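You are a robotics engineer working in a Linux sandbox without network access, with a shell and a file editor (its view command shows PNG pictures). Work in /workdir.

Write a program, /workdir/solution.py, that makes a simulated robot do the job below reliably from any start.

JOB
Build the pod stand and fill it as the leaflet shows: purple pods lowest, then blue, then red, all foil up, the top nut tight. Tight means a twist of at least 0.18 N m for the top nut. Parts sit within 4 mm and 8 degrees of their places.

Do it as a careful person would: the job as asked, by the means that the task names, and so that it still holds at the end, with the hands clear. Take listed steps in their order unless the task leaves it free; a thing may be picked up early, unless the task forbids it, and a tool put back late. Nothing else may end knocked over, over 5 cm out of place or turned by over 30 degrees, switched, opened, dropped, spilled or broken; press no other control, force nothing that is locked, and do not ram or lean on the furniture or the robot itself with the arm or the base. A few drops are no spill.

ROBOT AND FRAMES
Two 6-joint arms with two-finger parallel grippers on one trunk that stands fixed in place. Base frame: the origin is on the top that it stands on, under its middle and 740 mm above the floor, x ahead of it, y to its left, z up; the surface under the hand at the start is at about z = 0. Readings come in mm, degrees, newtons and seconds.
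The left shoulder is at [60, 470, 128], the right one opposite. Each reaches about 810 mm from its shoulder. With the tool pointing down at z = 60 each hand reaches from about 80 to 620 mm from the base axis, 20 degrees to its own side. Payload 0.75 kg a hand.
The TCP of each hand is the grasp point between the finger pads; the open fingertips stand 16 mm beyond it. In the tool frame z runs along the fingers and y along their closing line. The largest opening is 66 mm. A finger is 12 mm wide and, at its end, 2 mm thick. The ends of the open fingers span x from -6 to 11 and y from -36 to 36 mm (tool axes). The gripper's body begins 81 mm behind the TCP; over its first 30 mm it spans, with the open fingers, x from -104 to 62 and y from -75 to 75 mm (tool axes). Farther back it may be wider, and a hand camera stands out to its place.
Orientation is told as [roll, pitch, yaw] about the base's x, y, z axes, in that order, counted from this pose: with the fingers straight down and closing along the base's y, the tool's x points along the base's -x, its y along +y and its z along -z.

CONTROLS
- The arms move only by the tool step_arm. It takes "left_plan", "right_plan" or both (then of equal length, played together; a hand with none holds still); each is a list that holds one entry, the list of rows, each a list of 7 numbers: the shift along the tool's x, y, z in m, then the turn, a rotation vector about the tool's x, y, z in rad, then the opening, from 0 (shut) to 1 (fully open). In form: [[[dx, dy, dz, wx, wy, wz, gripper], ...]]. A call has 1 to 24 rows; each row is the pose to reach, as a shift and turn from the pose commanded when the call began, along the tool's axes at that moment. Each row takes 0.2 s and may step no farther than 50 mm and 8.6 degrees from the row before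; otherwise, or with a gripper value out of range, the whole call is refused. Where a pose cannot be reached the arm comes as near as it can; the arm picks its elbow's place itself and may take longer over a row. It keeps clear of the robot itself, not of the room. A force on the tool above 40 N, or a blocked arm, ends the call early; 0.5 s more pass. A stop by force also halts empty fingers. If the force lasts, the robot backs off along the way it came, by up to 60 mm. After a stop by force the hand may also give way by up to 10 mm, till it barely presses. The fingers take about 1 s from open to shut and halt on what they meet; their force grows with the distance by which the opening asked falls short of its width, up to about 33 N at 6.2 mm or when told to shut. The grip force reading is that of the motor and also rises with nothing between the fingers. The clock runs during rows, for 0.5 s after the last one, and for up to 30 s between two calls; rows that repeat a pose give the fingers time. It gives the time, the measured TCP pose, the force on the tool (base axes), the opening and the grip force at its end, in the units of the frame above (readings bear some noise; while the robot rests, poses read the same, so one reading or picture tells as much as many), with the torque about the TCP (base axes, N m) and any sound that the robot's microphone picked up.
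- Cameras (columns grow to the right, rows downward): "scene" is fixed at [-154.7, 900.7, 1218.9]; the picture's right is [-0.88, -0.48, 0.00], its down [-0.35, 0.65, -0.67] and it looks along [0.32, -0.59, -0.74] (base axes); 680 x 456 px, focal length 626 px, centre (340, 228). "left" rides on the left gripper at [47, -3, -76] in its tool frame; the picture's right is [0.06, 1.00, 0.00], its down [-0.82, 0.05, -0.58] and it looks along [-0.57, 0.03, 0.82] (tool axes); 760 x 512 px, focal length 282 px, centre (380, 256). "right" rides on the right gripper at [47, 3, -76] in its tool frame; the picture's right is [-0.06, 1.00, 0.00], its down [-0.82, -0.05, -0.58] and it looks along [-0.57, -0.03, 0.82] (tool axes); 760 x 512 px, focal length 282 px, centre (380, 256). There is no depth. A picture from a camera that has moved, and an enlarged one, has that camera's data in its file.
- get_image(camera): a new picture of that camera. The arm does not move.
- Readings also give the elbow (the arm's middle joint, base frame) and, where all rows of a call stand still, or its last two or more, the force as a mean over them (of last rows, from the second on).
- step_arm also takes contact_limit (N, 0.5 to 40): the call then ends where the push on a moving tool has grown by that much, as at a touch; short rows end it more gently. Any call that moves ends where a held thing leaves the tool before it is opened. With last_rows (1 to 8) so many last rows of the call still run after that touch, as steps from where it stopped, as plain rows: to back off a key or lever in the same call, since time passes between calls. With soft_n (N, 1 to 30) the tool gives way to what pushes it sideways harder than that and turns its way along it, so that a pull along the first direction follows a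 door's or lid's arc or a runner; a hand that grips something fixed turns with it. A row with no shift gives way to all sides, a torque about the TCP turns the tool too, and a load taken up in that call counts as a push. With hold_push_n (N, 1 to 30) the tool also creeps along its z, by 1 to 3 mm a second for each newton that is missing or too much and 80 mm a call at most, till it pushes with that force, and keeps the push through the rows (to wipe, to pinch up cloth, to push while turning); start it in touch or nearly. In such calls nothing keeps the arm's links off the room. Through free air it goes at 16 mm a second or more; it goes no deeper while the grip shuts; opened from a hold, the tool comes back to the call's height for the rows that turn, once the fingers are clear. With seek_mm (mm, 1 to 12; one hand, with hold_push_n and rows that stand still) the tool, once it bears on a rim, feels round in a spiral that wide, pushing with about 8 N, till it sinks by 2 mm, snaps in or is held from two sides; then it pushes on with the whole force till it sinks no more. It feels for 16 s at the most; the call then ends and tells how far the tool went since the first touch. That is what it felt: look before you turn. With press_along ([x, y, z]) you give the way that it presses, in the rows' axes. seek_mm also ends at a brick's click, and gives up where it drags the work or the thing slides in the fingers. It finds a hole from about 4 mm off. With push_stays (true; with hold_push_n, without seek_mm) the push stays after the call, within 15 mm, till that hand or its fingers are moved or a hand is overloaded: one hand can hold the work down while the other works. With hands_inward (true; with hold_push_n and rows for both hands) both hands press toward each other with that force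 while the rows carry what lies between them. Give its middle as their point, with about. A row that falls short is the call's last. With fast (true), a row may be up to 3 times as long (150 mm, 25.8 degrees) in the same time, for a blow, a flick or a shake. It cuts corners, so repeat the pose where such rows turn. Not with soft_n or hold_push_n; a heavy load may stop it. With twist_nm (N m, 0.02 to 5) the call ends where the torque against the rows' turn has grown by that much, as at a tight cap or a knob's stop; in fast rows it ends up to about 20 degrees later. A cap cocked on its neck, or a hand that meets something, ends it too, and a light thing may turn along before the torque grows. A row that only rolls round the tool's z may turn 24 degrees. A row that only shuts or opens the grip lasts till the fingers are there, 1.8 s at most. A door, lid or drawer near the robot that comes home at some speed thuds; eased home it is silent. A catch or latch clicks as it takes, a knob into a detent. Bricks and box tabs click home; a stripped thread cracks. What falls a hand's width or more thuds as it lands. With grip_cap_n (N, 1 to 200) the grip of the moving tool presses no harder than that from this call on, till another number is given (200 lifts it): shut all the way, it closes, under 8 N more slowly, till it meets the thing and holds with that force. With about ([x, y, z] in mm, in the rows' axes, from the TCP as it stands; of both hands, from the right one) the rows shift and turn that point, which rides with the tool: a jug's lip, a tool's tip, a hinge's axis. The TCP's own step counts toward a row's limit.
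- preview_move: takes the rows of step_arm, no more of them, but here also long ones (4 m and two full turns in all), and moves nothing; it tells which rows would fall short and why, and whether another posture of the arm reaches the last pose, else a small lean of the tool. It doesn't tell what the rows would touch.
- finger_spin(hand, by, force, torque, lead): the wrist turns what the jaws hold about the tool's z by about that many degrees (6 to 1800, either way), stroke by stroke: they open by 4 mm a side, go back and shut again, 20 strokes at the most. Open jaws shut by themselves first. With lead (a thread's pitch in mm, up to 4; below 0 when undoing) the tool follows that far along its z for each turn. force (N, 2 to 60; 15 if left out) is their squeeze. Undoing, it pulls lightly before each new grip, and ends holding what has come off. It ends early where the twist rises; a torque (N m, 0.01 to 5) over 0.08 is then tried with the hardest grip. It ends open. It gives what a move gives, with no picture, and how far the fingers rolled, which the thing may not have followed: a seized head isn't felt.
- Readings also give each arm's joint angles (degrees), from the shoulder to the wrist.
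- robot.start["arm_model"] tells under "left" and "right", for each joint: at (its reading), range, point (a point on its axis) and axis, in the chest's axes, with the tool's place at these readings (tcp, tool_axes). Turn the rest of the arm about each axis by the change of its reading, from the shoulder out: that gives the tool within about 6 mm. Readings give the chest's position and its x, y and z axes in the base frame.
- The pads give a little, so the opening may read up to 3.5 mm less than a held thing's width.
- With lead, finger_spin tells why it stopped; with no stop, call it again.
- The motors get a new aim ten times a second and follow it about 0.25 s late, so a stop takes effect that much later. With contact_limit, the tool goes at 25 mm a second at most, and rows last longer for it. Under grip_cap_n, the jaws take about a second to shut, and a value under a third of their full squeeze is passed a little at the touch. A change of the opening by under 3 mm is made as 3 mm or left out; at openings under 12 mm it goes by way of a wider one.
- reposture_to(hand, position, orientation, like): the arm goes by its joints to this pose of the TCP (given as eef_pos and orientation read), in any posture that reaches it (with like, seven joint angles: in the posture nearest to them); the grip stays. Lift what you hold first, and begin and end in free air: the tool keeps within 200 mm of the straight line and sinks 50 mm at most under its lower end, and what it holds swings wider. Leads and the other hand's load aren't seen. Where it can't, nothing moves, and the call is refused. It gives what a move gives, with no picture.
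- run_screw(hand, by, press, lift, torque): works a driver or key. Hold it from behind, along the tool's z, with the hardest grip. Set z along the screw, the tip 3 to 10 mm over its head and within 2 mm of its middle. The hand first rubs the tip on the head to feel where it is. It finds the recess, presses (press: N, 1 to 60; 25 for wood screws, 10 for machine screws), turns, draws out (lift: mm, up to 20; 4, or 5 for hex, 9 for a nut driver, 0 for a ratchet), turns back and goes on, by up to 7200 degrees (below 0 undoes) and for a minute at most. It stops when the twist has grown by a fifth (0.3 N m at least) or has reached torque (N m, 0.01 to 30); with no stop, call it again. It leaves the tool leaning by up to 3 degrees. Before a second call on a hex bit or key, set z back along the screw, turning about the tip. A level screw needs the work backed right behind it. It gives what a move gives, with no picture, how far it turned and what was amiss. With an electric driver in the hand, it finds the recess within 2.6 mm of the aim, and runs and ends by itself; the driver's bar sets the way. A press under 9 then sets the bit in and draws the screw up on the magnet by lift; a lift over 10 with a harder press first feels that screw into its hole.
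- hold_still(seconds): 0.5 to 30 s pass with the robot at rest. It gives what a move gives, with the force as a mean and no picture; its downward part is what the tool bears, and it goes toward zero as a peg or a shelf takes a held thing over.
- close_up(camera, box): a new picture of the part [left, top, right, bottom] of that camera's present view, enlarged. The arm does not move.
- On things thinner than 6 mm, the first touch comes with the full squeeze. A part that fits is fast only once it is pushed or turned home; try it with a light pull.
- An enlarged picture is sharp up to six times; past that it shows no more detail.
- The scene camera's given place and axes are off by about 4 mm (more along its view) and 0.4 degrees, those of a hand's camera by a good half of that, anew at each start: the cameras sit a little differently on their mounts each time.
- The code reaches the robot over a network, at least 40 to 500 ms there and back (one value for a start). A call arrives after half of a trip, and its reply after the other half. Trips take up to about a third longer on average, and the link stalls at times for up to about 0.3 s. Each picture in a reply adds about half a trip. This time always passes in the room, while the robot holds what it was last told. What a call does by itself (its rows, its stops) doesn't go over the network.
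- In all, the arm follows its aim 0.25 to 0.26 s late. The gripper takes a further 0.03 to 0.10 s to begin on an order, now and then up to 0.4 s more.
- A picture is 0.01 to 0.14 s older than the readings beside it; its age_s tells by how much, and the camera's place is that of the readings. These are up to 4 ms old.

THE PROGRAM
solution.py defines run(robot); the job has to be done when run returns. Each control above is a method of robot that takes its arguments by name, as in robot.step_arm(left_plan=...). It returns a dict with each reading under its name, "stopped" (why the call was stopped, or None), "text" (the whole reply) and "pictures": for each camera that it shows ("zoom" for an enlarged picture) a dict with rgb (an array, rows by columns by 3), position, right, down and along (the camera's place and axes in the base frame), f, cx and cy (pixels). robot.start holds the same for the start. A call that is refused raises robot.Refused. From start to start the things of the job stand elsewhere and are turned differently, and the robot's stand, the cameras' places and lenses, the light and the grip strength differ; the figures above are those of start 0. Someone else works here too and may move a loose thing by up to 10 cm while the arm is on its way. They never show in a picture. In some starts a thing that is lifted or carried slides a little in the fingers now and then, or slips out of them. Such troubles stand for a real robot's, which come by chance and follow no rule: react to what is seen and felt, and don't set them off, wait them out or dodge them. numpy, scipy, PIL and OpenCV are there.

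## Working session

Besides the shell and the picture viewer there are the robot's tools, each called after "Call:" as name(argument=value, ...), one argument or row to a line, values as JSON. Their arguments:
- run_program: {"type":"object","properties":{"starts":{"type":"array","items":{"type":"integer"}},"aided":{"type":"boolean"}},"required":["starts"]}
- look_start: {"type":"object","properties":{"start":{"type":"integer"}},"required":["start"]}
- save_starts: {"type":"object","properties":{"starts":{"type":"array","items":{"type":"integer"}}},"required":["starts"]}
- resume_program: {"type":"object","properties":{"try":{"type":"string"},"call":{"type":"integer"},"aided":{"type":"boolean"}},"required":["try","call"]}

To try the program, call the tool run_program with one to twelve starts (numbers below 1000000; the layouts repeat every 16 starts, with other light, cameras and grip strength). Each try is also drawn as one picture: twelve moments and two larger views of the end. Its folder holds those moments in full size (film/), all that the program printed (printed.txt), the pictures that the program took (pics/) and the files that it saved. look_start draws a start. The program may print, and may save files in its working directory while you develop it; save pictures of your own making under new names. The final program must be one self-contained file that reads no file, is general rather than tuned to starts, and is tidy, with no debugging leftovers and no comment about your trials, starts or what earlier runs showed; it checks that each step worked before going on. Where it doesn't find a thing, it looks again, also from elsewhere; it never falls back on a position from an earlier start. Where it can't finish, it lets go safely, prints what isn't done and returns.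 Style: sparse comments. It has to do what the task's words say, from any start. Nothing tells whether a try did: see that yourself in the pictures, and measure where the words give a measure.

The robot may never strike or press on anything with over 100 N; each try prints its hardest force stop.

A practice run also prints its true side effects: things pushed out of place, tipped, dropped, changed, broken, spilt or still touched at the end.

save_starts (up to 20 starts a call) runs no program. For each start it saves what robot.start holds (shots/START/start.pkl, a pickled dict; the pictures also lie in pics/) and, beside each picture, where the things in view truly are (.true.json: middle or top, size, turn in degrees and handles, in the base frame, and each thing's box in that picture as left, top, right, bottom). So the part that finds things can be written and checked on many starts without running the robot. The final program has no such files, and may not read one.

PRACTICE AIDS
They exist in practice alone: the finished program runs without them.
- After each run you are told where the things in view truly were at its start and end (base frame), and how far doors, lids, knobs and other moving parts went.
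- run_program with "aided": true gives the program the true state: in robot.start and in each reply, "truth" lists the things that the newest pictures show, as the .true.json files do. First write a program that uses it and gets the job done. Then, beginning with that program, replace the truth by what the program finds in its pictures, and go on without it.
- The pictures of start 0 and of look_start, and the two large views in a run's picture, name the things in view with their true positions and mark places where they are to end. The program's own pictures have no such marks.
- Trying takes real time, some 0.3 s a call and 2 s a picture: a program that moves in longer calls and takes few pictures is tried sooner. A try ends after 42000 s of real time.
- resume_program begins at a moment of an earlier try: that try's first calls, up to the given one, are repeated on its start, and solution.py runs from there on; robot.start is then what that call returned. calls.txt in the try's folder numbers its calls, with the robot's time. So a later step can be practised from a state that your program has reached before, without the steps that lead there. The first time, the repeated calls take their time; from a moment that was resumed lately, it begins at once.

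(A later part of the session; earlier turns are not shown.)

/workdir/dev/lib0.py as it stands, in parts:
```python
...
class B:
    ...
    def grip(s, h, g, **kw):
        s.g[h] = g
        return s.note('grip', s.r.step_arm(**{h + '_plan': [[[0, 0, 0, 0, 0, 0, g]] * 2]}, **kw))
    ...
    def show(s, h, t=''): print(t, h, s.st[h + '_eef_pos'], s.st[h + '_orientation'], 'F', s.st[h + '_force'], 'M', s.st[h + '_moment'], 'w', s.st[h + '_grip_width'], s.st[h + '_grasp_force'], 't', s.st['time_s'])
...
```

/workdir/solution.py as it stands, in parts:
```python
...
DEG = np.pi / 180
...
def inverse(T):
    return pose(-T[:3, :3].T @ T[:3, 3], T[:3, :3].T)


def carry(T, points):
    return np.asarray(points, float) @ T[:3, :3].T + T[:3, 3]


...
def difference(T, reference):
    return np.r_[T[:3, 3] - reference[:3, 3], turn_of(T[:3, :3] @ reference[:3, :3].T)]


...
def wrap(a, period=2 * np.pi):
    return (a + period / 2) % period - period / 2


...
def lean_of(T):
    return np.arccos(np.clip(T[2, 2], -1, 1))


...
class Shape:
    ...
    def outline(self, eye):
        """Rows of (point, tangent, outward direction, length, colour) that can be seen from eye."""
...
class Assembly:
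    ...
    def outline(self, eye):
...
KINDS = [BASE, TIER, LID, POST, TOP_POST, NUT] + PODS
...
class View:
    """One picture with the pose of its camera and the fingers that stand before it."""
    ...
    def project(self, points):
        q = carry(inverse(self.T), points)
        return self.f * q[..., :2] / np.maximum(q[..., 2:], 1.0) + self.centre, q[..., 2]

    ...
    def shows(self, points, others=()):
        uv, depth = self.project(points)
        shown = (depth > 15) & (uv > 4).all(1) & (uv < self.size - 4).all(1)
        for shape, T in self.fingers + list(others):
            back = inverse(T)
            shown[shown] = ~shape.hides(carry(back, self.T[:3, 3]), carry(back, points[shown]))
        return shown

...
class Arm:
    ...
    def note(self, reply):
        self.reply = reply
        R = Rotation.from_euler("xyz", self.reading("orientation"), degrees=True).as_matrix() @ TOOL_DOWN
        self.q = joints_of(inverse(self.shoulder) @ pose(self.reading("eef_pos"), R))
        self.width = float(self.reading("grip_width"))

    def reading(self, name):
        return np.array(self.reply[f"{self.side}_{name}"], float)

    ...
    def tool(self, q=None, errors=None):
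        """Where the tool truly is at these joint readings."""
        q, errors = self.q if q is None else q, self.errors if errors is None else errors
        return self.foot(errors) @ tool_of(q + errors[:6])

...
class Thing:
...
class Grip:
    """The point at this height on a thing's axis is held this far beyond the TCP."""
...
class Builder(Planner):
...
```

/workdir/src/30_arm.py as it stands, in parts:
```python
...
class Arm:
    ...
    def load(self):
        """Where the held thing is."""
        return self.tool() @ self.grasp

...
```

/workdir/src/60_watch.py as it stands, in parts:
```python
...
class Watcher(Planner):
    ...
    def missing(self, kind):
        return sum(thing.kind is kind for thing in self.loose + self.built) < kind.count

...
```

```bash
cd /workdir && cat src/70_handle.py src/80_job.py
```

```text
# ---------------------------------------------------------------- handling

class Handler(Watcher):
    def take(self, option):
        """Picks a thing up, unless a close look calls for a new plan; tells whether it did."""
        thing, arm, grip = option.thing, option.arm, option.grip
        kind, before = thing.kind, thing.T
        self.tried.append(option)
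        view = self.scan_from(arm, arm.joints(drawn_back(grip.hand(before, option.heading, option.tilt))))
        if thing not in self.loose or thing.kind is not kind or self.adopt(view, thing):
            return False
        if not self.sight(view, thing):
            self.forget(thing)
            return False
        if 10 * DEG < lean_of(before) < 150 * DEG and kind.radius < 30:
            swing = wrap(lie_of(thing.T) - lie_of(before))
        else:
            swing = wrap(yaw_of(thing.T) - yaw_of(before), QUARTER) * (kind.square and lean_of(before) < QUARTER)
        H = grip.hand(thing.T, option.heading + swing, option.tilt)
        changed = apart(before, thing.T) > 12 or abs(lean_of(thing.T) - lean_of(before)) > 12 * DEG or abs(swing) > 12 * DEG
        if changed or np.isinf(self.rater(arm, thing, grip.taking, LIFT)(H)):
            self.tried.remove(option)
            return False
        arm.opening = grip.taking
        arm.glide(raised(H, 15))
        arm.settle(raised(H, 15), 1.5, 2)
        arm.glide(H, 6.0)
        arm.settle(H, 0.9, 4)
        arm.set_fingers(0, grip.force)
        if not grip.holds(arm.width):
            raise Trouble(f"the fingers missed the {kind.name}")
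        self.loose.remove(thing)
        arm.held, arm.grip, arm.grasp, arm.attempts = thing, grip, inverse(arm.tool()) @ thing.T, 0
        arm.grasp[1, 3] -= carry(arm.grasp, grip.height * UP)[1]
        arm.glide(raised(H, LIFT), 14.0)
        return True

    def hover(self, arm, seats):
        """Brings the held thing over the seat that suits it best."""
        self.park(self.other(arm))
        seat = self.seating(arm, seats)
        self.go(arm, arm.joints(raised(seat.T, seat.hover) @ inverse(arm.grasp)), 28.0)
        return seat

    def release(self, arm):
        thing, H = arm.held, arm.tool()
        thing.T = arm.load()
        if lean_of(thing.T) < 15 * DEG and thing.T[2, 3] < 12:
            thing.T = level(thing.T)
        self.loose.append(thing)
        arm.held = None
        arm.set_fingers(arm.grip.leaving)
        self.withdraw(arm, H)
        return thing

    def withdraw(self, arm, H):
        arm.glide(raised(H, 18), 12.0)
        arm.glide(drawn_back(H), 16.0)
        arm.set_fingers(OPEN)

    def put_down(self, arm, seats=()):
        """Sets the held thing down on a free place on the table."""
        kind = arm.held.kind
        if not seats:
            R = np.eye(3) if -arm.grasp[2, 2] > np.cos(60 * DEG) else arm.load()[:3, :3]
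            seats = [Seat(kind.resting(R, spot)) for spot in self.free_spots(arm, arm.held)]
        if not seats:
            raise Trouble("there is no free place on the table")
        seat = self.hover(arm, seats)
        seen = self.sight_held(self.scan(arm))
        others = np.vstack([thing.drums() for thing in self.loose + self.built])
        if arm.width < 5 or gap_to_drums(moved_balls(seat.T, thing_balls(kind)), others) < 5:
            raise Trouble(f"the {kind.name} cannot be set down here")
        back = inverse(arm.grasp)
        arm.glide(raised(seat.T, 7) @ back, 8.0)
        if seen:
            arm.glide(raised(seat.T, -2) @ back, 2.5, touching=True)
        self.release(arm)

    def shift(self, thing):
        """Sets a thing upright or at a better place; if it cannot be reached, a neighbour of it."""
        near = sorted((t for t in self.loose if apart(t.T, thing.T) < 130), key=lambda t: apart(t.T, thing.T))
        option = next(filter(None, (self.cheapest(self.shifting_options(t)) for t in near)), None)
        if option is None:
            raise Trouble(f"the {thing.kind.name} cannot be reached")
        if self.take(option):
            self.put_down(option.arm, option.seats)

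    def free(self, arm):
        """Lifts a hand clear after a step has gone wrong, and notes whether it has lost what it held."""
        if arm.held:
            arm.set_fingers(0, arm.grip.force)
            if arm.width < 5:
                arm.held.T = arm.load()
                self.forget(arm.held)
                arm.held = None
        elif arm.opening < 5:
            arm.set_fingers(max(arm.width + 10, 20))
        clearance = self.room(arm, load=arm.held and (arm.held.kind, arm.grasp), floor=28)
        for _ in range(5):
            H = arm.tool()
            path = arm.line(raised(H, 16)) or arm.line(H @ pose((0, 0, -16)))
            if clearance(arm.q) > 12 or path is None:
                break
            arm.follow(path, 8.0, touching=True)

    def show_socket(self, arm):
        """Lets the other hand see how the square socket under the top post is turned."""
        viewer, s = self.other(arm), arm.sign
        tilt = min(np.arccos(-arm.grasp[2, 2]) + 15 * DEG, 52 * DEG)
        rooms = self.room(arm, load=(TOP_POST, arm.grasp), alone=True), self.room(viewer, OPEN, alone=True)
        for x in (205, 165, 450, 490):
            goals = (arm.joints(hand_pose((x, 90 * s, 300), (x / 12 - 89) * s * DEG, tilt)),
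                     viewer.joints(hand_pose((x, -75 * s, 160), 88 * s * DEG, 45 * DEG)))
            if all(q is not None and clearance(q) > 15 for q, clearance in zip(goals, rooms)):
                break
        else:
            raise Trouble("there is no room to look at the top post's socket")
        self.go(arm, goals[0], 28.0)
        viewer.opening = OPEN
        self.go(viewer, goals[1])
        self.sight_held(arm.look())
        T = arm.load()
        view = viewer.look(T[:3, 3], 5)
        fingers = [(finger_shape(arm.width), arm.tool())]
        body = view.fit_well(TOP_POST, T, spread(3, 1.5 * DEG), 5, fingers)
        fit = view.fit_any_yaw(SOCKET, body.T, spread(1, np.array([1, 1, 12]) * DEG, T[:3, :3]), 1.5, fingers)
        if fit.good < 0.75:
            raise Trouble("the top post's socket was not seen")
        arm.grasp = arm.grasp @ standing(0, 0, 0, yaw_of(inverse(T) @ fit.T))

    def line_up(self, arm):
        """Brings the held thing over its seat and measures both; returns the seat as this arm finds it."""
        kind = arm.held.kind
        for _ in range(3):
            seat = self.hover(arm, self.seats_for(kind))
            view = arm.look()
            if not self.sight_held(view):
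                raise Trouble(f"the {kind.name} is not in the hand as it should be")
            change = self.sight_stand(view)
            if change is None:
                raise Trouble("the stand is not where it was")
            seat.T = change @ seat.T
            off = difference(arm.load(), raised(seat.T, seat.hover))
            if np.linalg.norm(off[:3]) < 9 and np.linalg.norm(off[3:]) < 8 * DEG:
                return seat
        raise Trouble(f"the {kind.name} does not stay as it is held")

    def rub(self, arm, T, radius, twist, sink):
        """Circles and twists the held thing a little about the pose T while it is pressed down by sink mm."""
        stations = []
        for k in range(1, 19):
            a, size = k * 36 * DEG, min(k, 18 - k, 3) / 3
            shift = np.r_[size * radius * np.cos(a), size * radius * np.sin(a), -sink * min(0.3 + k / 16, 1)]
            stations.append(arm.joints(nudged(T, shift, UP * size * twist * np.sin(1.5 * a)) @ inverse(arm.grasp)))
        arm.lead(stations, touching=True)

    def lower(self, arm, seat):
        """Feels the held thing into its seat."""
        kind, back, entry = arm.held.kind, inverse(arm.grasp), raised(seat.T, seat.depth)
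        entered = max(seat.depth - 4.5, 3)

        def height():
            return arm.load()[2, 3] - seat.T[2, 3]

        arm.glide(raised(entry, 5) @ back, 8.0)
        arm.settle(raised(entry, 3.5) @ back, 0.8, 4)
        if kind in PODS:
            arm.glide(raised(entry, -8) @ back, 3.0, touching=True)
        for radius, twist in ((1.5, 2), (2.5, 3), (4, 5)):
            if height() > entered:
                self.rub(arm, entry, radius, twist * DEG, 7)
        if height() > entered + 0.5:
            raise Trouble(f"the {kind.name} does not enter its seat")
        arm.glide(raised(seat.T, -1 if kind in PODS else -3) @ back, 5.0, touching=True)
        for radius, sink in ((1, 5), (1.5, 9)):
            if height() > (2.5 if kind in PODS else 1.8):
                self.rub(arm, seat.T, radius, 1.5 * DEG, sink)
        if height() > 3:
            raise Trouble(f"the {kind.name} does not go home")

    def insert(self, arm):
        """Puts the held thing in its place and looks whether it sits there and has left the pods in theirs."""
        arm.attempts += 1
        if arm.held.kind is TOP_POST:
            self.show_socket(arm)
        self.lower(arm, self.line_up(arm))
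        thing = self.release(arm)
        view = arm.look()
        if self.sight_stand(view) is None or not self.adopt(view, thing):
            raise Trouble(f"the {thing.kind.name} does not sit right")
        if any(self.judge(view, pod, pod.T)[0] is False for pod in self.exposed() if pod.kind in PODS and pod is not thing):
            raise Trouble("a pod may have left its cup")


# ---------------------------------------------------------------- the job

PITCH = 1.25
SNUG, TIGHT = 0.15, (0.22, 0.22, 0.22, 0.19)  # twists in N m that end a stroke
PLAY = 12 * DEG  # tightening winds the square pegs up by this much


class Builder(Handler):
    tight = False

    def sight_nut(self, arm):
        """Measures the nut on its stud; returns its height above the lid."""
        nut, lid = self.parts(NUT)[0], self.parts(LID)[0]
        view = arm.look()
        if self.sight_stand(view) is None:
            raise Trouble("the stand is not where it was")
        fit = view.fit_well(NUT, nut.T, spread((1, 1, 2), (DEG, DEG, 1e-4)), 3, tries=4)
        if fit.good < NUT.fair or apart(fit.T, lid.T) > 4:
            raise Trouble("the nut is not seen on its stud")
        nut.T[2, 3] = fit.T[2, 3]
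        return nut.T[2, 3] - lid.T[2, 3] - LID.height

    def stroke(self, way, first, angle, step, torque):
        """Grips the nut at the first heading and turns it by the angle; tells whether the twist stopped it."""
        arm, nut = way.arm, way.thing

        def arc(start, end, step, sink=0.0):
            return [arm.joints(way.grip.hand(raised(nut.T, -sink), heading, way.tilt))
                    for heading in np.linspace(start, end, 2 + int(abs(end - start) / step))[1:]]

        now = np.arctan2(-arm.tool()[0, 1], arm.tool()[1, 1])
        arm.lead(arc(first + wrap(now - first), first, 6 * DEG))
        arm.settle(way.grip.hand(nut.T, first, way.tilt), 0.9, 3)
        arm.set_fingers(0)
        if not way.grip.holds(arm.width):
            raise Trouble("the fingers missed the nut")
        try:
            arm.lead(arc(first, first + angle, step, 2.0), touching=True, twist_nm=torque)
            stopped = False
        except Interrupted as stop:
            if "torque" not in str(stop):
                raise
            stopped = True
        arm.set_fingers(way.grip.taking)
        return stopped

    def tighten(self):
        """Runs the nut down stroke by stroke, tightens it, and turns the wound-up tiers back in line."""
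        way = self.cheapest(self.strokes(self.parts(NUT)[0]))
        if way is None:
            raise Trouble("the nut cannot be reached")
        self.tried.append(way)
        arm, nut, middle = way.arm, way.thing, way.heading - way.span / 2
        self.park(self.other(arm))
        arm.opening = OPEN
        self.go(arm, arm.joints(drawn_back(way.grip.hand(nut.T, middle, way.tilt))))
        gap = self.sight_nut(arm)
        arm.opening = way.grip.taking
        for height in (15, 0):
            arm.glide(raised(way.grip.hand(nut.T, middle, way.tilt), height), 10.0)
        for _ in range(int(1.5 * THREAD / PITCH * 2 * np.pi / way.span)):
            stopped = self.stroke(way, way.heading, -way.span, 5 * DEG, SNUG)
            gap = self.sight_nut(arm)
            if stopped and gap < 2.5:
                break
        else:
            raise Trouble("the nut does not run down")
        if not any(self.stroke(way, middle + 22 * DEG, -44 * DEG, 2 * DEG, torque) for torque in TIGHT):
            raise Trouble("the nut does not come tight")
        self.stroke(way, middle - PLAY / 2, PLAY, 2 * DEG, 0.1)
        self.withdraw(arm, arm.tool())
        if self.sight_nut(arm) > 2.5:
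            raise Trouble("the nut is not down on the lid")
        self.tight = True

    def hemmed_in(self):
        """A thing that can be taken now but not beside the finished stand, if there is one."""
        for thing in [thing for thing in self.loose if apart(thing.T, self.built[0].T) < 200]:
            self.built.append(Thing(BASE, raised(self.built[0].T, 190)))
            reachable = any(option.cost < 14 for option in self.shifting_options(thing))
            self.built.pop()
            if not reachable and self.cheapest(self.shifting_options(thing)):
                return thing

    def fetch(self, kind):
        """Picks up a thing of this kind, or does what has to be done before that."""
        strays = self.strays()
        obstacle = next((thing for thing in strays if thing.kind is not kind), None) or (kind is TIER and self.hemmed_in())
        if obstacle:
            return self.shift(obstacle)
        things, seats = strays or [thing for thing in self.loose if thing.kind is kind], self.seats_for(kind)
        option = self.cheapest(option for thing in things for option in self.direct_options(thing, seats))
        if option is None:
            return self.shift(things[0])
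        if kind is LID:  # it will hide the stand from the hand that holds it
            for arm, q in self.viewpoints(self.top(), [option.arm])[:1]:
                if self.sight_stand(self.scan_from(arm, q)) is None:
                    raise Trouble("the stand is not where it was")
        self.take(option)

    def begin(self):
        if not self.loose:
            self.survey()
        if self.missing(BASE):
            self.search(BASE)
        self.built = [thing for thing in self.loose if thing.kind is BASE][-1:]
        self.loose = [thing for thing in self.loose if thing.kind is not BASE]

    def advance(self):
        """Does the next thing that there is to do."""
        arm = next((arm for arm in self.arms if arm.held), None)
        left = self.steps_left()
        if not self.built:
            self.begin()
        elif not left:
            self.tighten()
        elif arm and arm.held.kind is left[0] and arm.attempts < 3:
            self.insert(arm)
        elif arm:
            self.put_down(arm)
        elif self.missing(left[0]):
            self.search(left[0])
        else:
            self.fetch(left[0])

    def recover(self):
        for arm in self.arms:
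            self.free(arm)
        if self.built:
            self.inspect()

    def build(self):
        trouble, most, moves, failures = None, 0, 0, 0
        while not self.tight:
            if len(self.built) > most:
                most, moves, failures, self.tried = len(self.built), 0, 0, []
            if moves > 30 or failures > 8:
                raise trouble or Trouble("the work does not get on")
            moves += 1
            try:
                if trouble:
                    self.recover()
                trouble = None
                self.advance()
            except Trouble as new:
                trouble, failures = new, failures + 1
                print(f"Trying again: {trouble}.")

    def leave(self):
        """Sets down whatever is still held and takes both hands away."""
        for arm in self.arms:
            for _ in range(3):
                try:
                    self.free(arm)
                    if arm.held:
                        self.put_down(arm)
                    self.park(arm)
                    break
                except Trouble as trouble:
                    print(f"The {arm.side} hand is not clear yet: {trouble}.")


def run(robot):
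    builder = Builder(robot)
    try:
        builder.build()
        print("The stand is built and filled, and its nut is tight.")
    except Trouble as trouble:
        left = [f"place a {kind.name}" for kind in builder.steps_left()] + ["tighten the nut"]
        print(f"Stopped: {trouble}. Not done: {', '.join(left)}.")
    builder.leave()
```

```bash
cd /workdir && cat dev/hook.py dev/build.sh dev/l.sh dev/all.py dev/sub.py dev/r.py
```

```text
# ======== dev hooks
import os, pickle, time, traceback, inspect
np.set_printoptions(suppress=True, precision=1, linewidth=220)
LOGF = open('log.txt', 'w'); PICS = []; BENCH = []; TRUTH = {}
def log(*a): print(*a, file=LOGF, flush=True)
def mmdeg(d): return np.r_[d[:3], np.degrees(d[3:])]
def draw_fit(v, f, others, col):
    if 'im' not in v.cache: v.cache['im'] = np.ascontiguousarray(v.rgb[..., ::-1])
    r = f.kind.shape.outline(carry(inverse(f.T), v.T[:3, 3])); P = carry(f.T, r[:, :3]); P = P[v.shows(P, others)]
    for p in v.project(P)[0] - .5: cv2.circle(v.cache['im'], (int(p[0] * 16), int(p[1] * 16)), 10, col, -1, cv2.LINE_AA, 4)
    cv2.imwrite(f'ov_{v.n:03d}.jpg', v.cache['im'])
def wrapfit(_fit): return lambda self, kind, guess, prior, within, others=(), *a, **kw: fit(_fit, self, kind, guess, prior, within, others, *a, **kw)
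def fit(_fit, self, kind, guess, prior, within, others=(), *a, **kw):
    f = _fit(self, kind, guess, prior, within, others, *a, **kw); st = [s.function for s in inspect.stack(0)[2:4]]
    if 'find' not in st:
        log(f'    fit#{self.n} {st[0]} {getattr(kind, "name", "stand")} good {f.good:.2f} seen {f.seen:.2f} size {f.size:.0f} d', mmdeg(difference(f.T, guess)))
        draw_fit(self, f, others, (0, 255, 255) if hasattr(kind, 'name') else (255, 255, 0))
    return f
View.fit_well = wrapfit(View.fit_well); View.fit_any_yaw = wrapfit(View.fit_any_yaw)
_look = Arm.look
def look(self, *a, **k):
    v = _look(self, *a, **k); v.n = self.robot.n; b = BENCH[0]
    pickle.dump(dict(png=cv2.imencode('.png', v.rgb)[1], n=v.n, side=self.side, q=v.q, f=v.f, centre=v.centre, T=v.T, white=v.white, width=self.width, tool=self.tool(), errors=self.errors, truth=self.robot.truth,
        held=self.held and self.held.kind.name, grasp=self.grasp, caller=inspect.stack(0)[1].function, loose=[(t.kind.name, t.T, t.size) for t in b.loose], built=[(t.kind.name, t.T, t.size) for t in b.built]), open('views.pkl', 'ab'))
    return v
Arm.look = look
class Spy:
    def __init__(s, r): s.r = r; s.n = 0; s.start = r.start; s.Refused = r.Refused; s.truth = None
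    def __getattr__(s, name):
        def call(**k):
            s.n += 1; r = getattr(s.r, name)(**k); s.truth = r.get('truth')
            extra = [l for l in r['text'].split('\n') if l and not l.startswith(('time_s', 'left_', 'right_', 'chest', 'left joints', 'right joints', 'truth'))]
            if name not in ('get_image', 'close_up') and (extra or r['stopped']): log(f'    !#{s.n} {name}', r['stopped'], extra)
            return r
        return call
def traced(cls, name, show=None):
    f = getattr(cls, name)
    def g(self, *a, **k):
        try: r = f(self, *a, **k)
        except Exception as e: log(f'  #{self.robot.n} {name} raised {type(e).__name__}: {e}'); raise
        log(f'  #{self.robot.n} {name}', show(self, r, *a, **k) if show else ''); return r
    setattr(cls, name, g)
def armstate(a): return f'w {a.width} gf {a.reading("grasp_force")} F {a.reading("force")} M {np.round(a.reading("moment") * 100)}'
traced(Arm, 'settle', lambda s, r, T, *a, **k: mmdeg(difference(s.tool(), T)))
traced(Arm, 'set_fingers', lambda s, r, *a, **k: armstate(s))
_glide = Arm.glide
def glide(self, T, *a, **k):
    try: _glide(self, T, *a, **k)
    finally:
        if k.get('touching'): log(f'  #{self.robot.n} touch', mmdeg(difference(self.tool(), T)), armstate(self))
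Arm.glide = glide
traced(Builder, 'rub', lambda s, r, arm, T, rad, *a: f'r {rad} {mmdeg(difference(arm.tool() @ arm.grasp, T))} ' + armstate(arm))
traced(Builder, 'take', lambda s, r, t, arm, tilt, h: f'{t.kind.name} {t.T[:2, 3]} {arm.side} tilt {tilt / DEG:.0f} w {arm.width} q {arm.q / DEG}')
def snapshot(b):
    th = lambda t: t and (t.kind.name, t.T, t.size)
    return dict(arms=[dict(errors=a.errors, extra=a.friction.extra, mount=a.mount, white=a.white, aim=a.aim, opening=a.opening, held=th(a.held), grasp=a.grasp, q=a.q, reply={k: v for k, v in a.reply.items() if k != 'pictures'}) for a in b.arms],
                loose=[th(t) for t in b.loose], built=[th(t) for t in b.built])
def restore(b, s):
    K = {k.name: k for k in KINDS}; th = lambda t: t and Thing(K[t[0]], t[1], t[2])
    for a, d in zip(b.arms, s['arms']):
        a.note(d['reply']); a.errors, a.friction.extra, a.mount, a.white, a.aim, a.opening, a.held, a.grasp, a.q = d['errors'], d['extra'], d['mount'], d['white'], d['aim'], d['opening'], th(d['held']), d['grasp'], d['q']
    b.loose, b.built = [th(t) for t in s['loose']], [th(t) for t in s['built']]
def snapped(name):
    f = getattr(Builder, name)
    def g(self, *a, **k):
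        if name == 'add': log(f'== {a[0].name} #{self.robot.n} t {max(x.reply["time_s"] for x in self.arms)}')
        pickle.dump((self.robot.n, name, snapshot(self)), open('states.pkl', 'ab')); return f(self, *a, **k)
    setattr(Builder, name, g)
for _n in ('add', 'line_up'): snapped(_n)
RESUME = None
def main(b): b.build()
def run(robot):
    spy = Spy(robot)
    if RESUME: spy.start = pickle.load(open(f'/workdir/runs/{RESUME[0]}/start.pkl', 'rb'))
    pickle.dump(dict(spy.start), open('start.pkl', 'wb'))
    b = Builder(spy); BENCH.append(b)
    if RESUME:
        with open(f'/workdir/runs/{RESUME[0]}/states.pkl', 'rb') as f:
            while True:
                n, name, s = pickle.load(f)
                if n == RESUME[1]: break
        restore(b, s); spy.n = n
    try: main(b)
    except Exception as e: log(traceback.format_exc()); print('FAILED', len(b.built), type(e).__name__, e)
#!/bin/bash
# build.sh [dev files...] -> solution.py
cd /workdir; cat src/*.py "$@" > solution.py; python -m py_compile solution.py && wc -l solution.py
#!/bin/bash
# l.sh [run dir or n-th from last] : compact log
d=$1; [ -z "$d" ] && d=$(ls -d /workdir/runs/*/ | tail -1) || d=/workdir/runs/$1/
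grep -v '^  File\|^    [a-z~]*[ .(~^]\|settle' $d/log.txt | sed 's/  */ /g; s/\[ /[/g' | cut -c1-${W:-150}
import sys,pickle,time,glob,json; sys.path.insert(0,'/workdir/dev')
from mont import mont
for f in sorted(glob.glob('/workdir/src/*.py')): exec(compile(open(f).read(),f,'exec'))
np.set_printoptions(suppress=True,precision=2,linewidth=200)
def draw(v,fits,text=True):
    im=np.ascontiguousarray(v.rgb[...,::-1])
    for f in fits:
        r=f.kind.shape.outline(carry(inverse(f.T),v.T[:3,3])); P=carry(f.T,r[:,:3]); P=P[v.shows(P)]
        uv=v.project(P)[0]
        for p in uv-.5: cv2.circle(im,(int(p[0]*16),int(p[1]*16)),8,(0,255,255),-1,cv2.LINE_AA,4)
        if text and len(uv): cv2.putText(im,f'{f.kind.name[:6]} {getattr(f,"good",0):.2f}',tuple(int(a) for a in uv.min(0)),0,.5,(255,255,255),1,cv2.LINE_AA)
    return im
class FakeRobot:
    def __init__(s,start): s.start=start
def bench0(n=0,cls=None): return (cls or Bench)(FakeRobot(pickle.load(open(f'/workdir/shots/{n}/start.pkl','rb'))))
KN={k.name:k for k in KINDS}
def load_all(path):
    out=[]
    with open(path,'rb') as f:
        while True:
            try: out.append(pickle.load(f))
            except EOFError: return out
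def view_of(d,rgb=None):
    rgb=cv2.imdecode(d['png'],1) if rgb is None else rgb
    v=View(dict(f=d['f'],cx=d['centre'][0],cy=d['centre'][1],rgb=rgb,position=d['T'][:3,3],right=d['T'][:3,0],down=d['T'][:3,1],along=d['T'][:3,2]),d['white']); v.fingers=[(finger_shape(d['width']),d['tool'])]; v.d=d
    v.built=[Thing(KN[k],T,s) for k,T,s in d['built']]; v.loose=[Thing(KN[k],T,s) for k,T,s in d['loose']]; return v
def mmdeg(d): return np.r_[d[:3], np.degrees(d[3:])]
def bright(im,top=150): return (255*np.clip(im/top,0,1)**.8).astype(np.uint8)
def sub(f,*pairs):
    s=open(f).read()
    for a,b in pairs:
        assert s.count(a)>=1,(f,a); s=s.replace(a,b)
    open(f,'w').write(s)
def between(f,a,b,new):
    s=open(f).read(); i=s.index(a); j=s.index(b,i) if b else len(s); open(f,'w').write(s[:i]+new+s[j:])

RESUME = ('020_start0', 443)
def main(b):
    b.built.pop()
    thing = next(t for t in b.loose if t.kind is NUT); thing.T = standing(461.7, -49)
    seats = b.seats_for(NUT); opts = b.grip_options(thing, seats)
    _, arm, tilt, heading = opts[0]
    b.take(thing, arm, tilt, heading)
    seat = b.seating(arm, seats); seat.T = seat.T @ standing(0, 0, 0, 50 * DEG); b.line_up(arm, seat)
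    back = inverse(arm.grasp); entry = raised(seat.T, 14)
    arm.glide(raised(entry, 5) @ back, 8.0); arm.settle(raised(entry, 3.5) @ back, 0.6, 4)
    arm.glide(raised(entry, -8) @ back, 3.0, touching=True)
    h = lambda: (arm.tool() @ arm.grasp)[2, 3] - seat.T[2, 3]
    z = h(); T = seat.T
    for k in range(30):
        P = [raised(T, z - 1.0) @ standing(0, 0, 0, -a * DEG) @ back for a in np.linspace(0, 105, 22)]
        stop = None
        try: arm.lead([arm.joints(p) for p in P[1:]], touching=True, twist_nm=0.15)
        except Interrupted as e: stop = str(e)
        log(f'stroke {k} h {h():.1f} turned {yaw_of(inverse(T) @ arm.tool() @ arm.grasp) / DEG:.0f}', stop, armstate(arm), mmdeg(difference(arm.tool(), P[-1])))
        if stop and z < 1.5: break
        arm.set_fingers(38); now = yaw_of(inverse(T) @ arm.tool() @ arm.grasp)
        arm.follow([arm.joints(raised(T, z) @ standing(0, 0, 0, a) @ back) for a in np.linspace(now, 0, 12)], 30.)
        if k % 3 == 0:
            v = arm.look()
            f = v.fit_well(NUT, raised(T, z), spread((2, 2, 2), (1 * DEG, 1 * DEG, .001)), 3)
            z = f.T[2, 3] - T[2, 3]; log(f'  nut z {z:.2f}')
            T = standing(f.T[0, 3], f.T[1, 3], T[2, 3], yaw_of(T))
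        else: z -= .37
        arm.settle(raised(T, z) @ back, 0.9, 3); arm.set_fingers(0)
    pickle.dump((b.robot.n, 'x', snapshot(b)), open('states.pkl', 'ab')); log('snap', b.robot.n)
    arm.anchor(); a0 = arm.aim; H = tool_of(a0); c = carry(H @ arm.grasp, (0, 0, 0))
    for k in range(1, 13):
        R = pose(c) @ standing(0, 0, 0, -2.5 * k * DEG) @ pose(-c)
        arm.play([joints_of(R @ H)] * 4)
        log(f'more {2.5 * k} turned {yaw_of(inverse(T) @ arm.tool() @ arm.grasp) / DEG:.1f}', armstate(arm))
```

```bash
cd /workdir && cat > dev/hook.py <<'EOF'


# ======== dev hooks
import os, pickle, time, traceback, inspect as _insp
np.set_printoptions(suppress=True, precision=1, linewidth=220)
LOGF = open('log.txt', 'w'); BENCH = []; DRAW = [True]
def log(*a): print(*a, file=LOGF, flush=True)
def mmdeg(d): return np.r_[d[:3], np.degrees(d[3:])]
def callers(n=2, m=5):
    import sys
    f = sys._getframe(n); out = []
    while f and len(out) < m:
        if f.f_code.co_name not in ('g', '<lambda>', '<genexpr>', '<listcomp>'): out.append(f.f_code.co_name)
        f = f.f_back
    return out
def draw_fit(v, f, others, col):
    if 'im' not in v.cache: v.cache['im'] = np.ascontiguousarray(v.rgb[..., ::-1])
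    r = f.kind.shape.outline(carry(inverse(f.T), v.T[:3, 3])); P = carry(f.T, r[:, :3]); P = P[v.shows(P, others)]
    for p in v.project(P)[0] - .5: cv2.circle(v.cache['im'], (int(p[0] * 16), int(p[1] * 16)), 10, col, -1, cv2.LINE_AA, 4)
    cv2.imwrite(f'ov_{v.n:04d}.jpg', v.cache['im'])
def wrapfit(_fit): return lambda self, kind, guess, prior, within, others=(), *a, **kw: fit(_fit, self, kind, guess, prior, within, others, *a, **kw)
def fit(_fit, self, kind, guess, prior, within, others=(), *a, **kw):
    f = _fit(self, kind, guess, prior, within, others, *a, **kw); st = callers()
    if 'find' not in st:
        log(f'    fit#{self.n} {st[0]} {getattr(kind, "name", "stand")} good {f.good:.2f} seen {f.seen:.2f} size {f.size:.0f} d', mmdeg(difference(f.T, guess)))
        if DRAW[0]: draw_fit(self, f, others, (0, 255, 255) if hasattr(kind, 'name') else (255, 255, 0))
    return f
View.fit_well = wrapfit(View.fit_well); View.fit_any_yaw = wrapfit(View.fit_any_yaw)
_look = Arm.look
def look(self, *a, **k):
    v = _look(self, *a, **k); v.n = self.robot.n; b = BENCH[0]
    pickle.dump(dict(png=cv2.imencode('.png', v.rgb)[1], n=v.n, side=self.side, q=v.q, f=v.f, centre=v.centre, T=v.T, white=v.white, width=self.width, tool=self.tool(), errors=self.errors, truth=self.robot.truth,
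        held=self.held and self.held.kind.name, grasp=self.grasp, caller=callers(), loose=[(t.kind.name, t.T, t.size) for t in b.loose], built=[(t.kind.name, t.T, t.size) for t in b.built]), open('views.pkl', 'ab'))
    return v
Arm.look = look
class Spy:
    def __init__(s, r): s.r = r; s.n = 0; s.start = r.start; s.Refused = r.Refused; s.truth = None; s.t = 0
    def __getattr__(s, name):
        def call(**k):
            try: r = getattr(s.r, name)(**k)
            except s.Refused as e: s.n += 1; log(f'    !#{s.n} {name} REFUSED {e}'); raise
            s.n += 1; s.truth = r.get('truth'); s.t = r.get('time_s', s.t)
            extra = [l for l in r['text'].split('\n') if l and not l.startswith(('time_s', 'left_', 'right_', 'chest', 'left joints', 'right joints', 'truth'))]
            if name not in ('get_image', 'close_up') and (extra or r['stopped']): log(f'    !#{s.n} {name}', r['stopped'], extra, callers(2, 6))
            return r
        return call
def traced(cls, name, show=None, before=None):
    f = getattr(cls, name)
    def g(self, *a, **k):
        if before: log(f' >#{self.robot.n} {name}', before(self, *a, **k))
        try: r = f(self, *a, **k)
        except Exception as e: log(f'  #{self.robot.n} {name} raised {type(e).__name__}: {e}'); raise
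        if show: log(f'  #{self.robot.n} {name}', show(self, r, *a, **k))
        return r
    setattr(cls, name, g)
def armstate(a): return f'w {a.width} gf {a.reading("grasp_force")} F {a.reading("force")} M {np.round(a.reading("moment") * 100)}'
def tname(t): return f'{t.kind.name} {t.T[:3, 3]} lean {lean_of(t.T) / DEG:.0f}'
traced(Arm, 'settle', lambda s, r, T, *a, **k: mmdeg(difference(s.tool(), T)))
traced(Arm, 'set_fingers', lambda s, r, *a, **k: armstate(s))
_glide = Arm.glide
def glide(self, T, *a, **k):
    try: _glide(self, T, *a, **k)
    finally:
        if k.get('touching'): log(f'  #{self.robot.n} touch', mmdeg(difference(self.tool(), T)), armstate(self))
Arm.glide = glide
traced(Builder, 'rub', lambda s, r, arm, T, rad, *a: f'r {rad} {mmdeg(difference(arm.tool() @ arm.grasp, T))} ' + armstate(arm))
traced(Builder, 'take', lambda s, r, o: f'{r} w {o.arm.width} q {o.arm.q / DEG}', lambda s, o: f'{tname(o.thing)} {o.arm.side} tilt {o.tilt / DEG:.0f} heading {wrap(o.heading) / DEG:.0f} cost {o.cost:.1f}')
traced(Builder, 'stroke', lambda s, r, way, first, angle, step, torque: f'{angle / DEG:.0f} tq {torque} stopped {r}')
traced(Builder, 'sight_nut', lambda s, r, *a: f'{r:.2f}')
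traced(Builder, 'strokes', None, lambda s, *a: '')
traced(Builder, 'search', None, lambda s, k: k.name)
traced(Builder, 'inspect', lambda s, r: f'built {len(s.built)}', lambda s: '')
traced(Builder, 'shift', None, lambda s, t: tname(t))
traced(Builder, 'put_down', None, lambda s, arm, *a: arm.held.kind.name)
traced(Builder, 'forget', None, lambda s, t: tname(t) + str(callers(3, 3)))
traced(Builder, 'find_stand', lambda s, r, v: r is not None)
traced(Builder, 'survey', lambda s, r: f'{len(s.loose)} things; missing {[k.name for k in KINDS if s.missing(k)]} surplus {[k.name for k in KINDS if sum(t.kind is k for t in s.loose) > k.count]}\n' + '\n'.join(f'  {a.side} {np.r_[a.errors[:6] / DEG, a.errors[6:9]]}' for a in s.arms))
_ff = View.find_fallen
def ff(self, kind, *a):
    f = _ff(self, kind, *a); log(f'    fallen#{self.n} {kind.name}', f and (f.T[:3, 3], round(lean_of(f.T) / DEG), round(f.good, 2), round(f.seen, 2)))
    if f: draw_fit(self, f, (), (0, 0, 255))
    return f
View.find_fallen = ff
def snapshot(b):
    th = lambda t: t and (t.kind.name, t.T.copy(), t.size)
    return dict(arms=[dict(errors=a.errors, extra=a.friction.extra.copy(), mount=a.mount, white=a.white, aim=a.aim, opening=a.opening, held=th(a.held), grasp=a.grasp, q=a.q, grip=a.grip, attempts=a.attempts, reply={k: v for k, v in a.reply.items() if k != 'pictures'}) for a in b.arms for a.grip in [a.grip]],
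                loose=[th(t) for t in b.loose], built=[th(t) for t in b.built], last={k.name: v for k, v in b.last_seen.items()})
def plain(s):
    for d in s['arms']: d['grip'] = d['grip'] and dict(d['grip'].__dict__)
    return s
def restore(b, s):
    K = {k.name: k for k in KINDS}; th = lambda t: t and Thing(K[t[0]], t[1], t[2])
    for a, d in zip(b.arms, s['arms']):
        a.note(d['reply']); a.errors, a.friction.extra, a.mount, a.white, a.aim, a.opening, a.held, a.grasp, a.q = d['errors'], d['extra'], d['mount'], d['white'], d['aim'], d['opening'], th(d['held']), d['grasp'], d['q']
        if d.get('grip'): a.grip = Grip(0, 0, 0, 0, 0); a.grip.__dict__.update(d['grip']); a.attempts = d['attempts']
    b.loose, b.built = [th(t) for t in s['loose']], [th(t) for t in s['built']]; b.last_seen = {K[k]: v for k, v in s.get('last', {}).items()}
_adv = Builder.advance
def advance(self):
    held = next((a for a in self.arms if a.held), None)
    log(f'== #{self.robot.n} t {self.robot.t} cpu {time.process_time():.0f} built {len(self.built)} loose {len(self.loose)}', held.held.kind.name + ' held' if held else '')
    pickle.dump((self.robot.n, 'advance', plain(snapshot(self))), open('states.pkl', 'ab'))
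    try: return _adv(self)
    except Trouble as e: log(f'TROUBLE #{self.robot.n} {e}'); raise
Builder.advance = advance
RESUME = None
_run = run
def main(b): return _build(b)
_build = Builder.build
Builder.build = lambda b: main(b)
_init = Builder.__init__
def init(b, spy):
    _init(b, spy); BENCH.append(b)
    if RESUME:
        with open(f'/workdir/runs/{RESUME[0]}/states.pkl', 'rb') as f:
            while True:
                n, name, s = pickle.load(f)
                if n == RESUME[1]: break
        restore(b, s); spy.n = n
Builder.__init__ = init
def run(robot):
    spy = Spy(robot)
    if RESUME: spy.start = pickle.load(open(f'/workdir/runs/{RESUME[0]}/start.pkl', 'rb'))
    pickle.dump(dict(spy.start), open('start.pkl', 'wb'))
    try: _run(spy)
    except Exception as e: log(traceback.format_exc()); print('CRASHED', len(BENCH[0].built), type(e).__name__, e)
    log(f'END #{spy.n} t {spy.t} cpu {time.process_time():.0f}')
EOF
sed -i 's/ for a in b.arms for a.grip in \[a.grip\]\]/ for a in b.arms]/' dev/hook.py
dev/build.sh dev/hook.py; python -m pyflakes solution.py 2>&1 | head -20
```

```text
1963 solution.py
python3.13: No module named pyflakes
```

Call:
run_program(
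  starts=[0],
)

```text
start 0: the program ran to its end; ended at 1171 s after 608 calls; force stops 0; side effects: none; picture: runs/024_start0/film.png
truly, at the start (base frame, mm): pod tier middle [366.0, 185.0, 7.0], turned -3.0 degrees; ristretto coffee pod middle [265.0, -115.0, 14.0], turned 4.0 degrees; ristretto coffee pod middle [193.0, -80.0, 14.0], turned 123.0 degrees; ristretto coffee pod middle [479.0, -211.0, 14.0], turned -130.0 degrees; ristretto coffee pod middle [168.0, -348.0, 14.0], turned 158.0 degrees; post middle [387.0, -189.0, 37.0], turned 75.0 degrees; pod tier middle [303.0, 347.0, 7.0], turned -97.0 degrees; lungo coffee pod middle [331.0, -92.0, 14.0], turned 9.0 degrees; lungo coffee pod middle [418.0, -348.0, 14.0], turned -103.0 degrees; lungo coffee pod middle [206.0, -247.0, 14.0], turned 91.0 degrees; lungo coffee pod middle [229.0, -451.0, 14.0], turned -118.0 degrees; post middle [501.0, 61.0, 37.0], turned 17.0 degrees; pod tier middle [562.0, 245.0, 7.0], turned -73.0 degrees; decaf coffee pod middle [494.0, -293.0, 14.0], turned 30.0 degrees; decaf coffee pod middle [486.0, -404.0, 14.0], turned 140.0 degrees; decaf coffee pod middle [279.0, -177.0, 14.0], turned -3.0 degrees
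truly, at the end (base frame, mm): pod tier middle [345.0, 20.0, 81.0], turned 0.0 degrees; ristretto coffee pod middle [298.0, 19.0, 34.0], turned 139.0 degrees; ristretto coffee pod middle [394.0, 21.0, 34.0], turned -115.0 degrees; ristretto coffee pod middle [345.0, 68.0, 34.0], turned 40.0 degrees; post middle [345.0, 20.0, 125.0], turned 93.0 degrees; pod tier middle [345.0, 20.0, 139.0], turned -179.0 degrees; lungo coffee pod middle [345.0, 67.0, 92.0], turned -5.0 degrees; lungo coffee pod middle [392.0, 20.0, 92.0], turned 28.0 degrees; lungo coffee pod middle [298.0, 21.0, 92.0], turned 169.0 degrees; post middle [345.0, 20.0, 67.0], turned 2.0 degrees; pod tier middle [345.0, 20.0, 23.0], turned -90.0 degrees; decaf coffee pod middle [344.0, 68.0, 149.0], turned 43.0 degrees; decaf coffee pod middle [297.0, 19.0, 149.0], turned 156.0 degrees; threaded post middle [345.0, 20.0, 183.0], turned -175.0 degrees; stand roof middle [345.0, 20.0, 198.0], turned -109.0 degrees; top nut middle [345.0, 20.0, 220.0], turned 109.0 degrees
The stand is built and filled, and its nut is tight.
```

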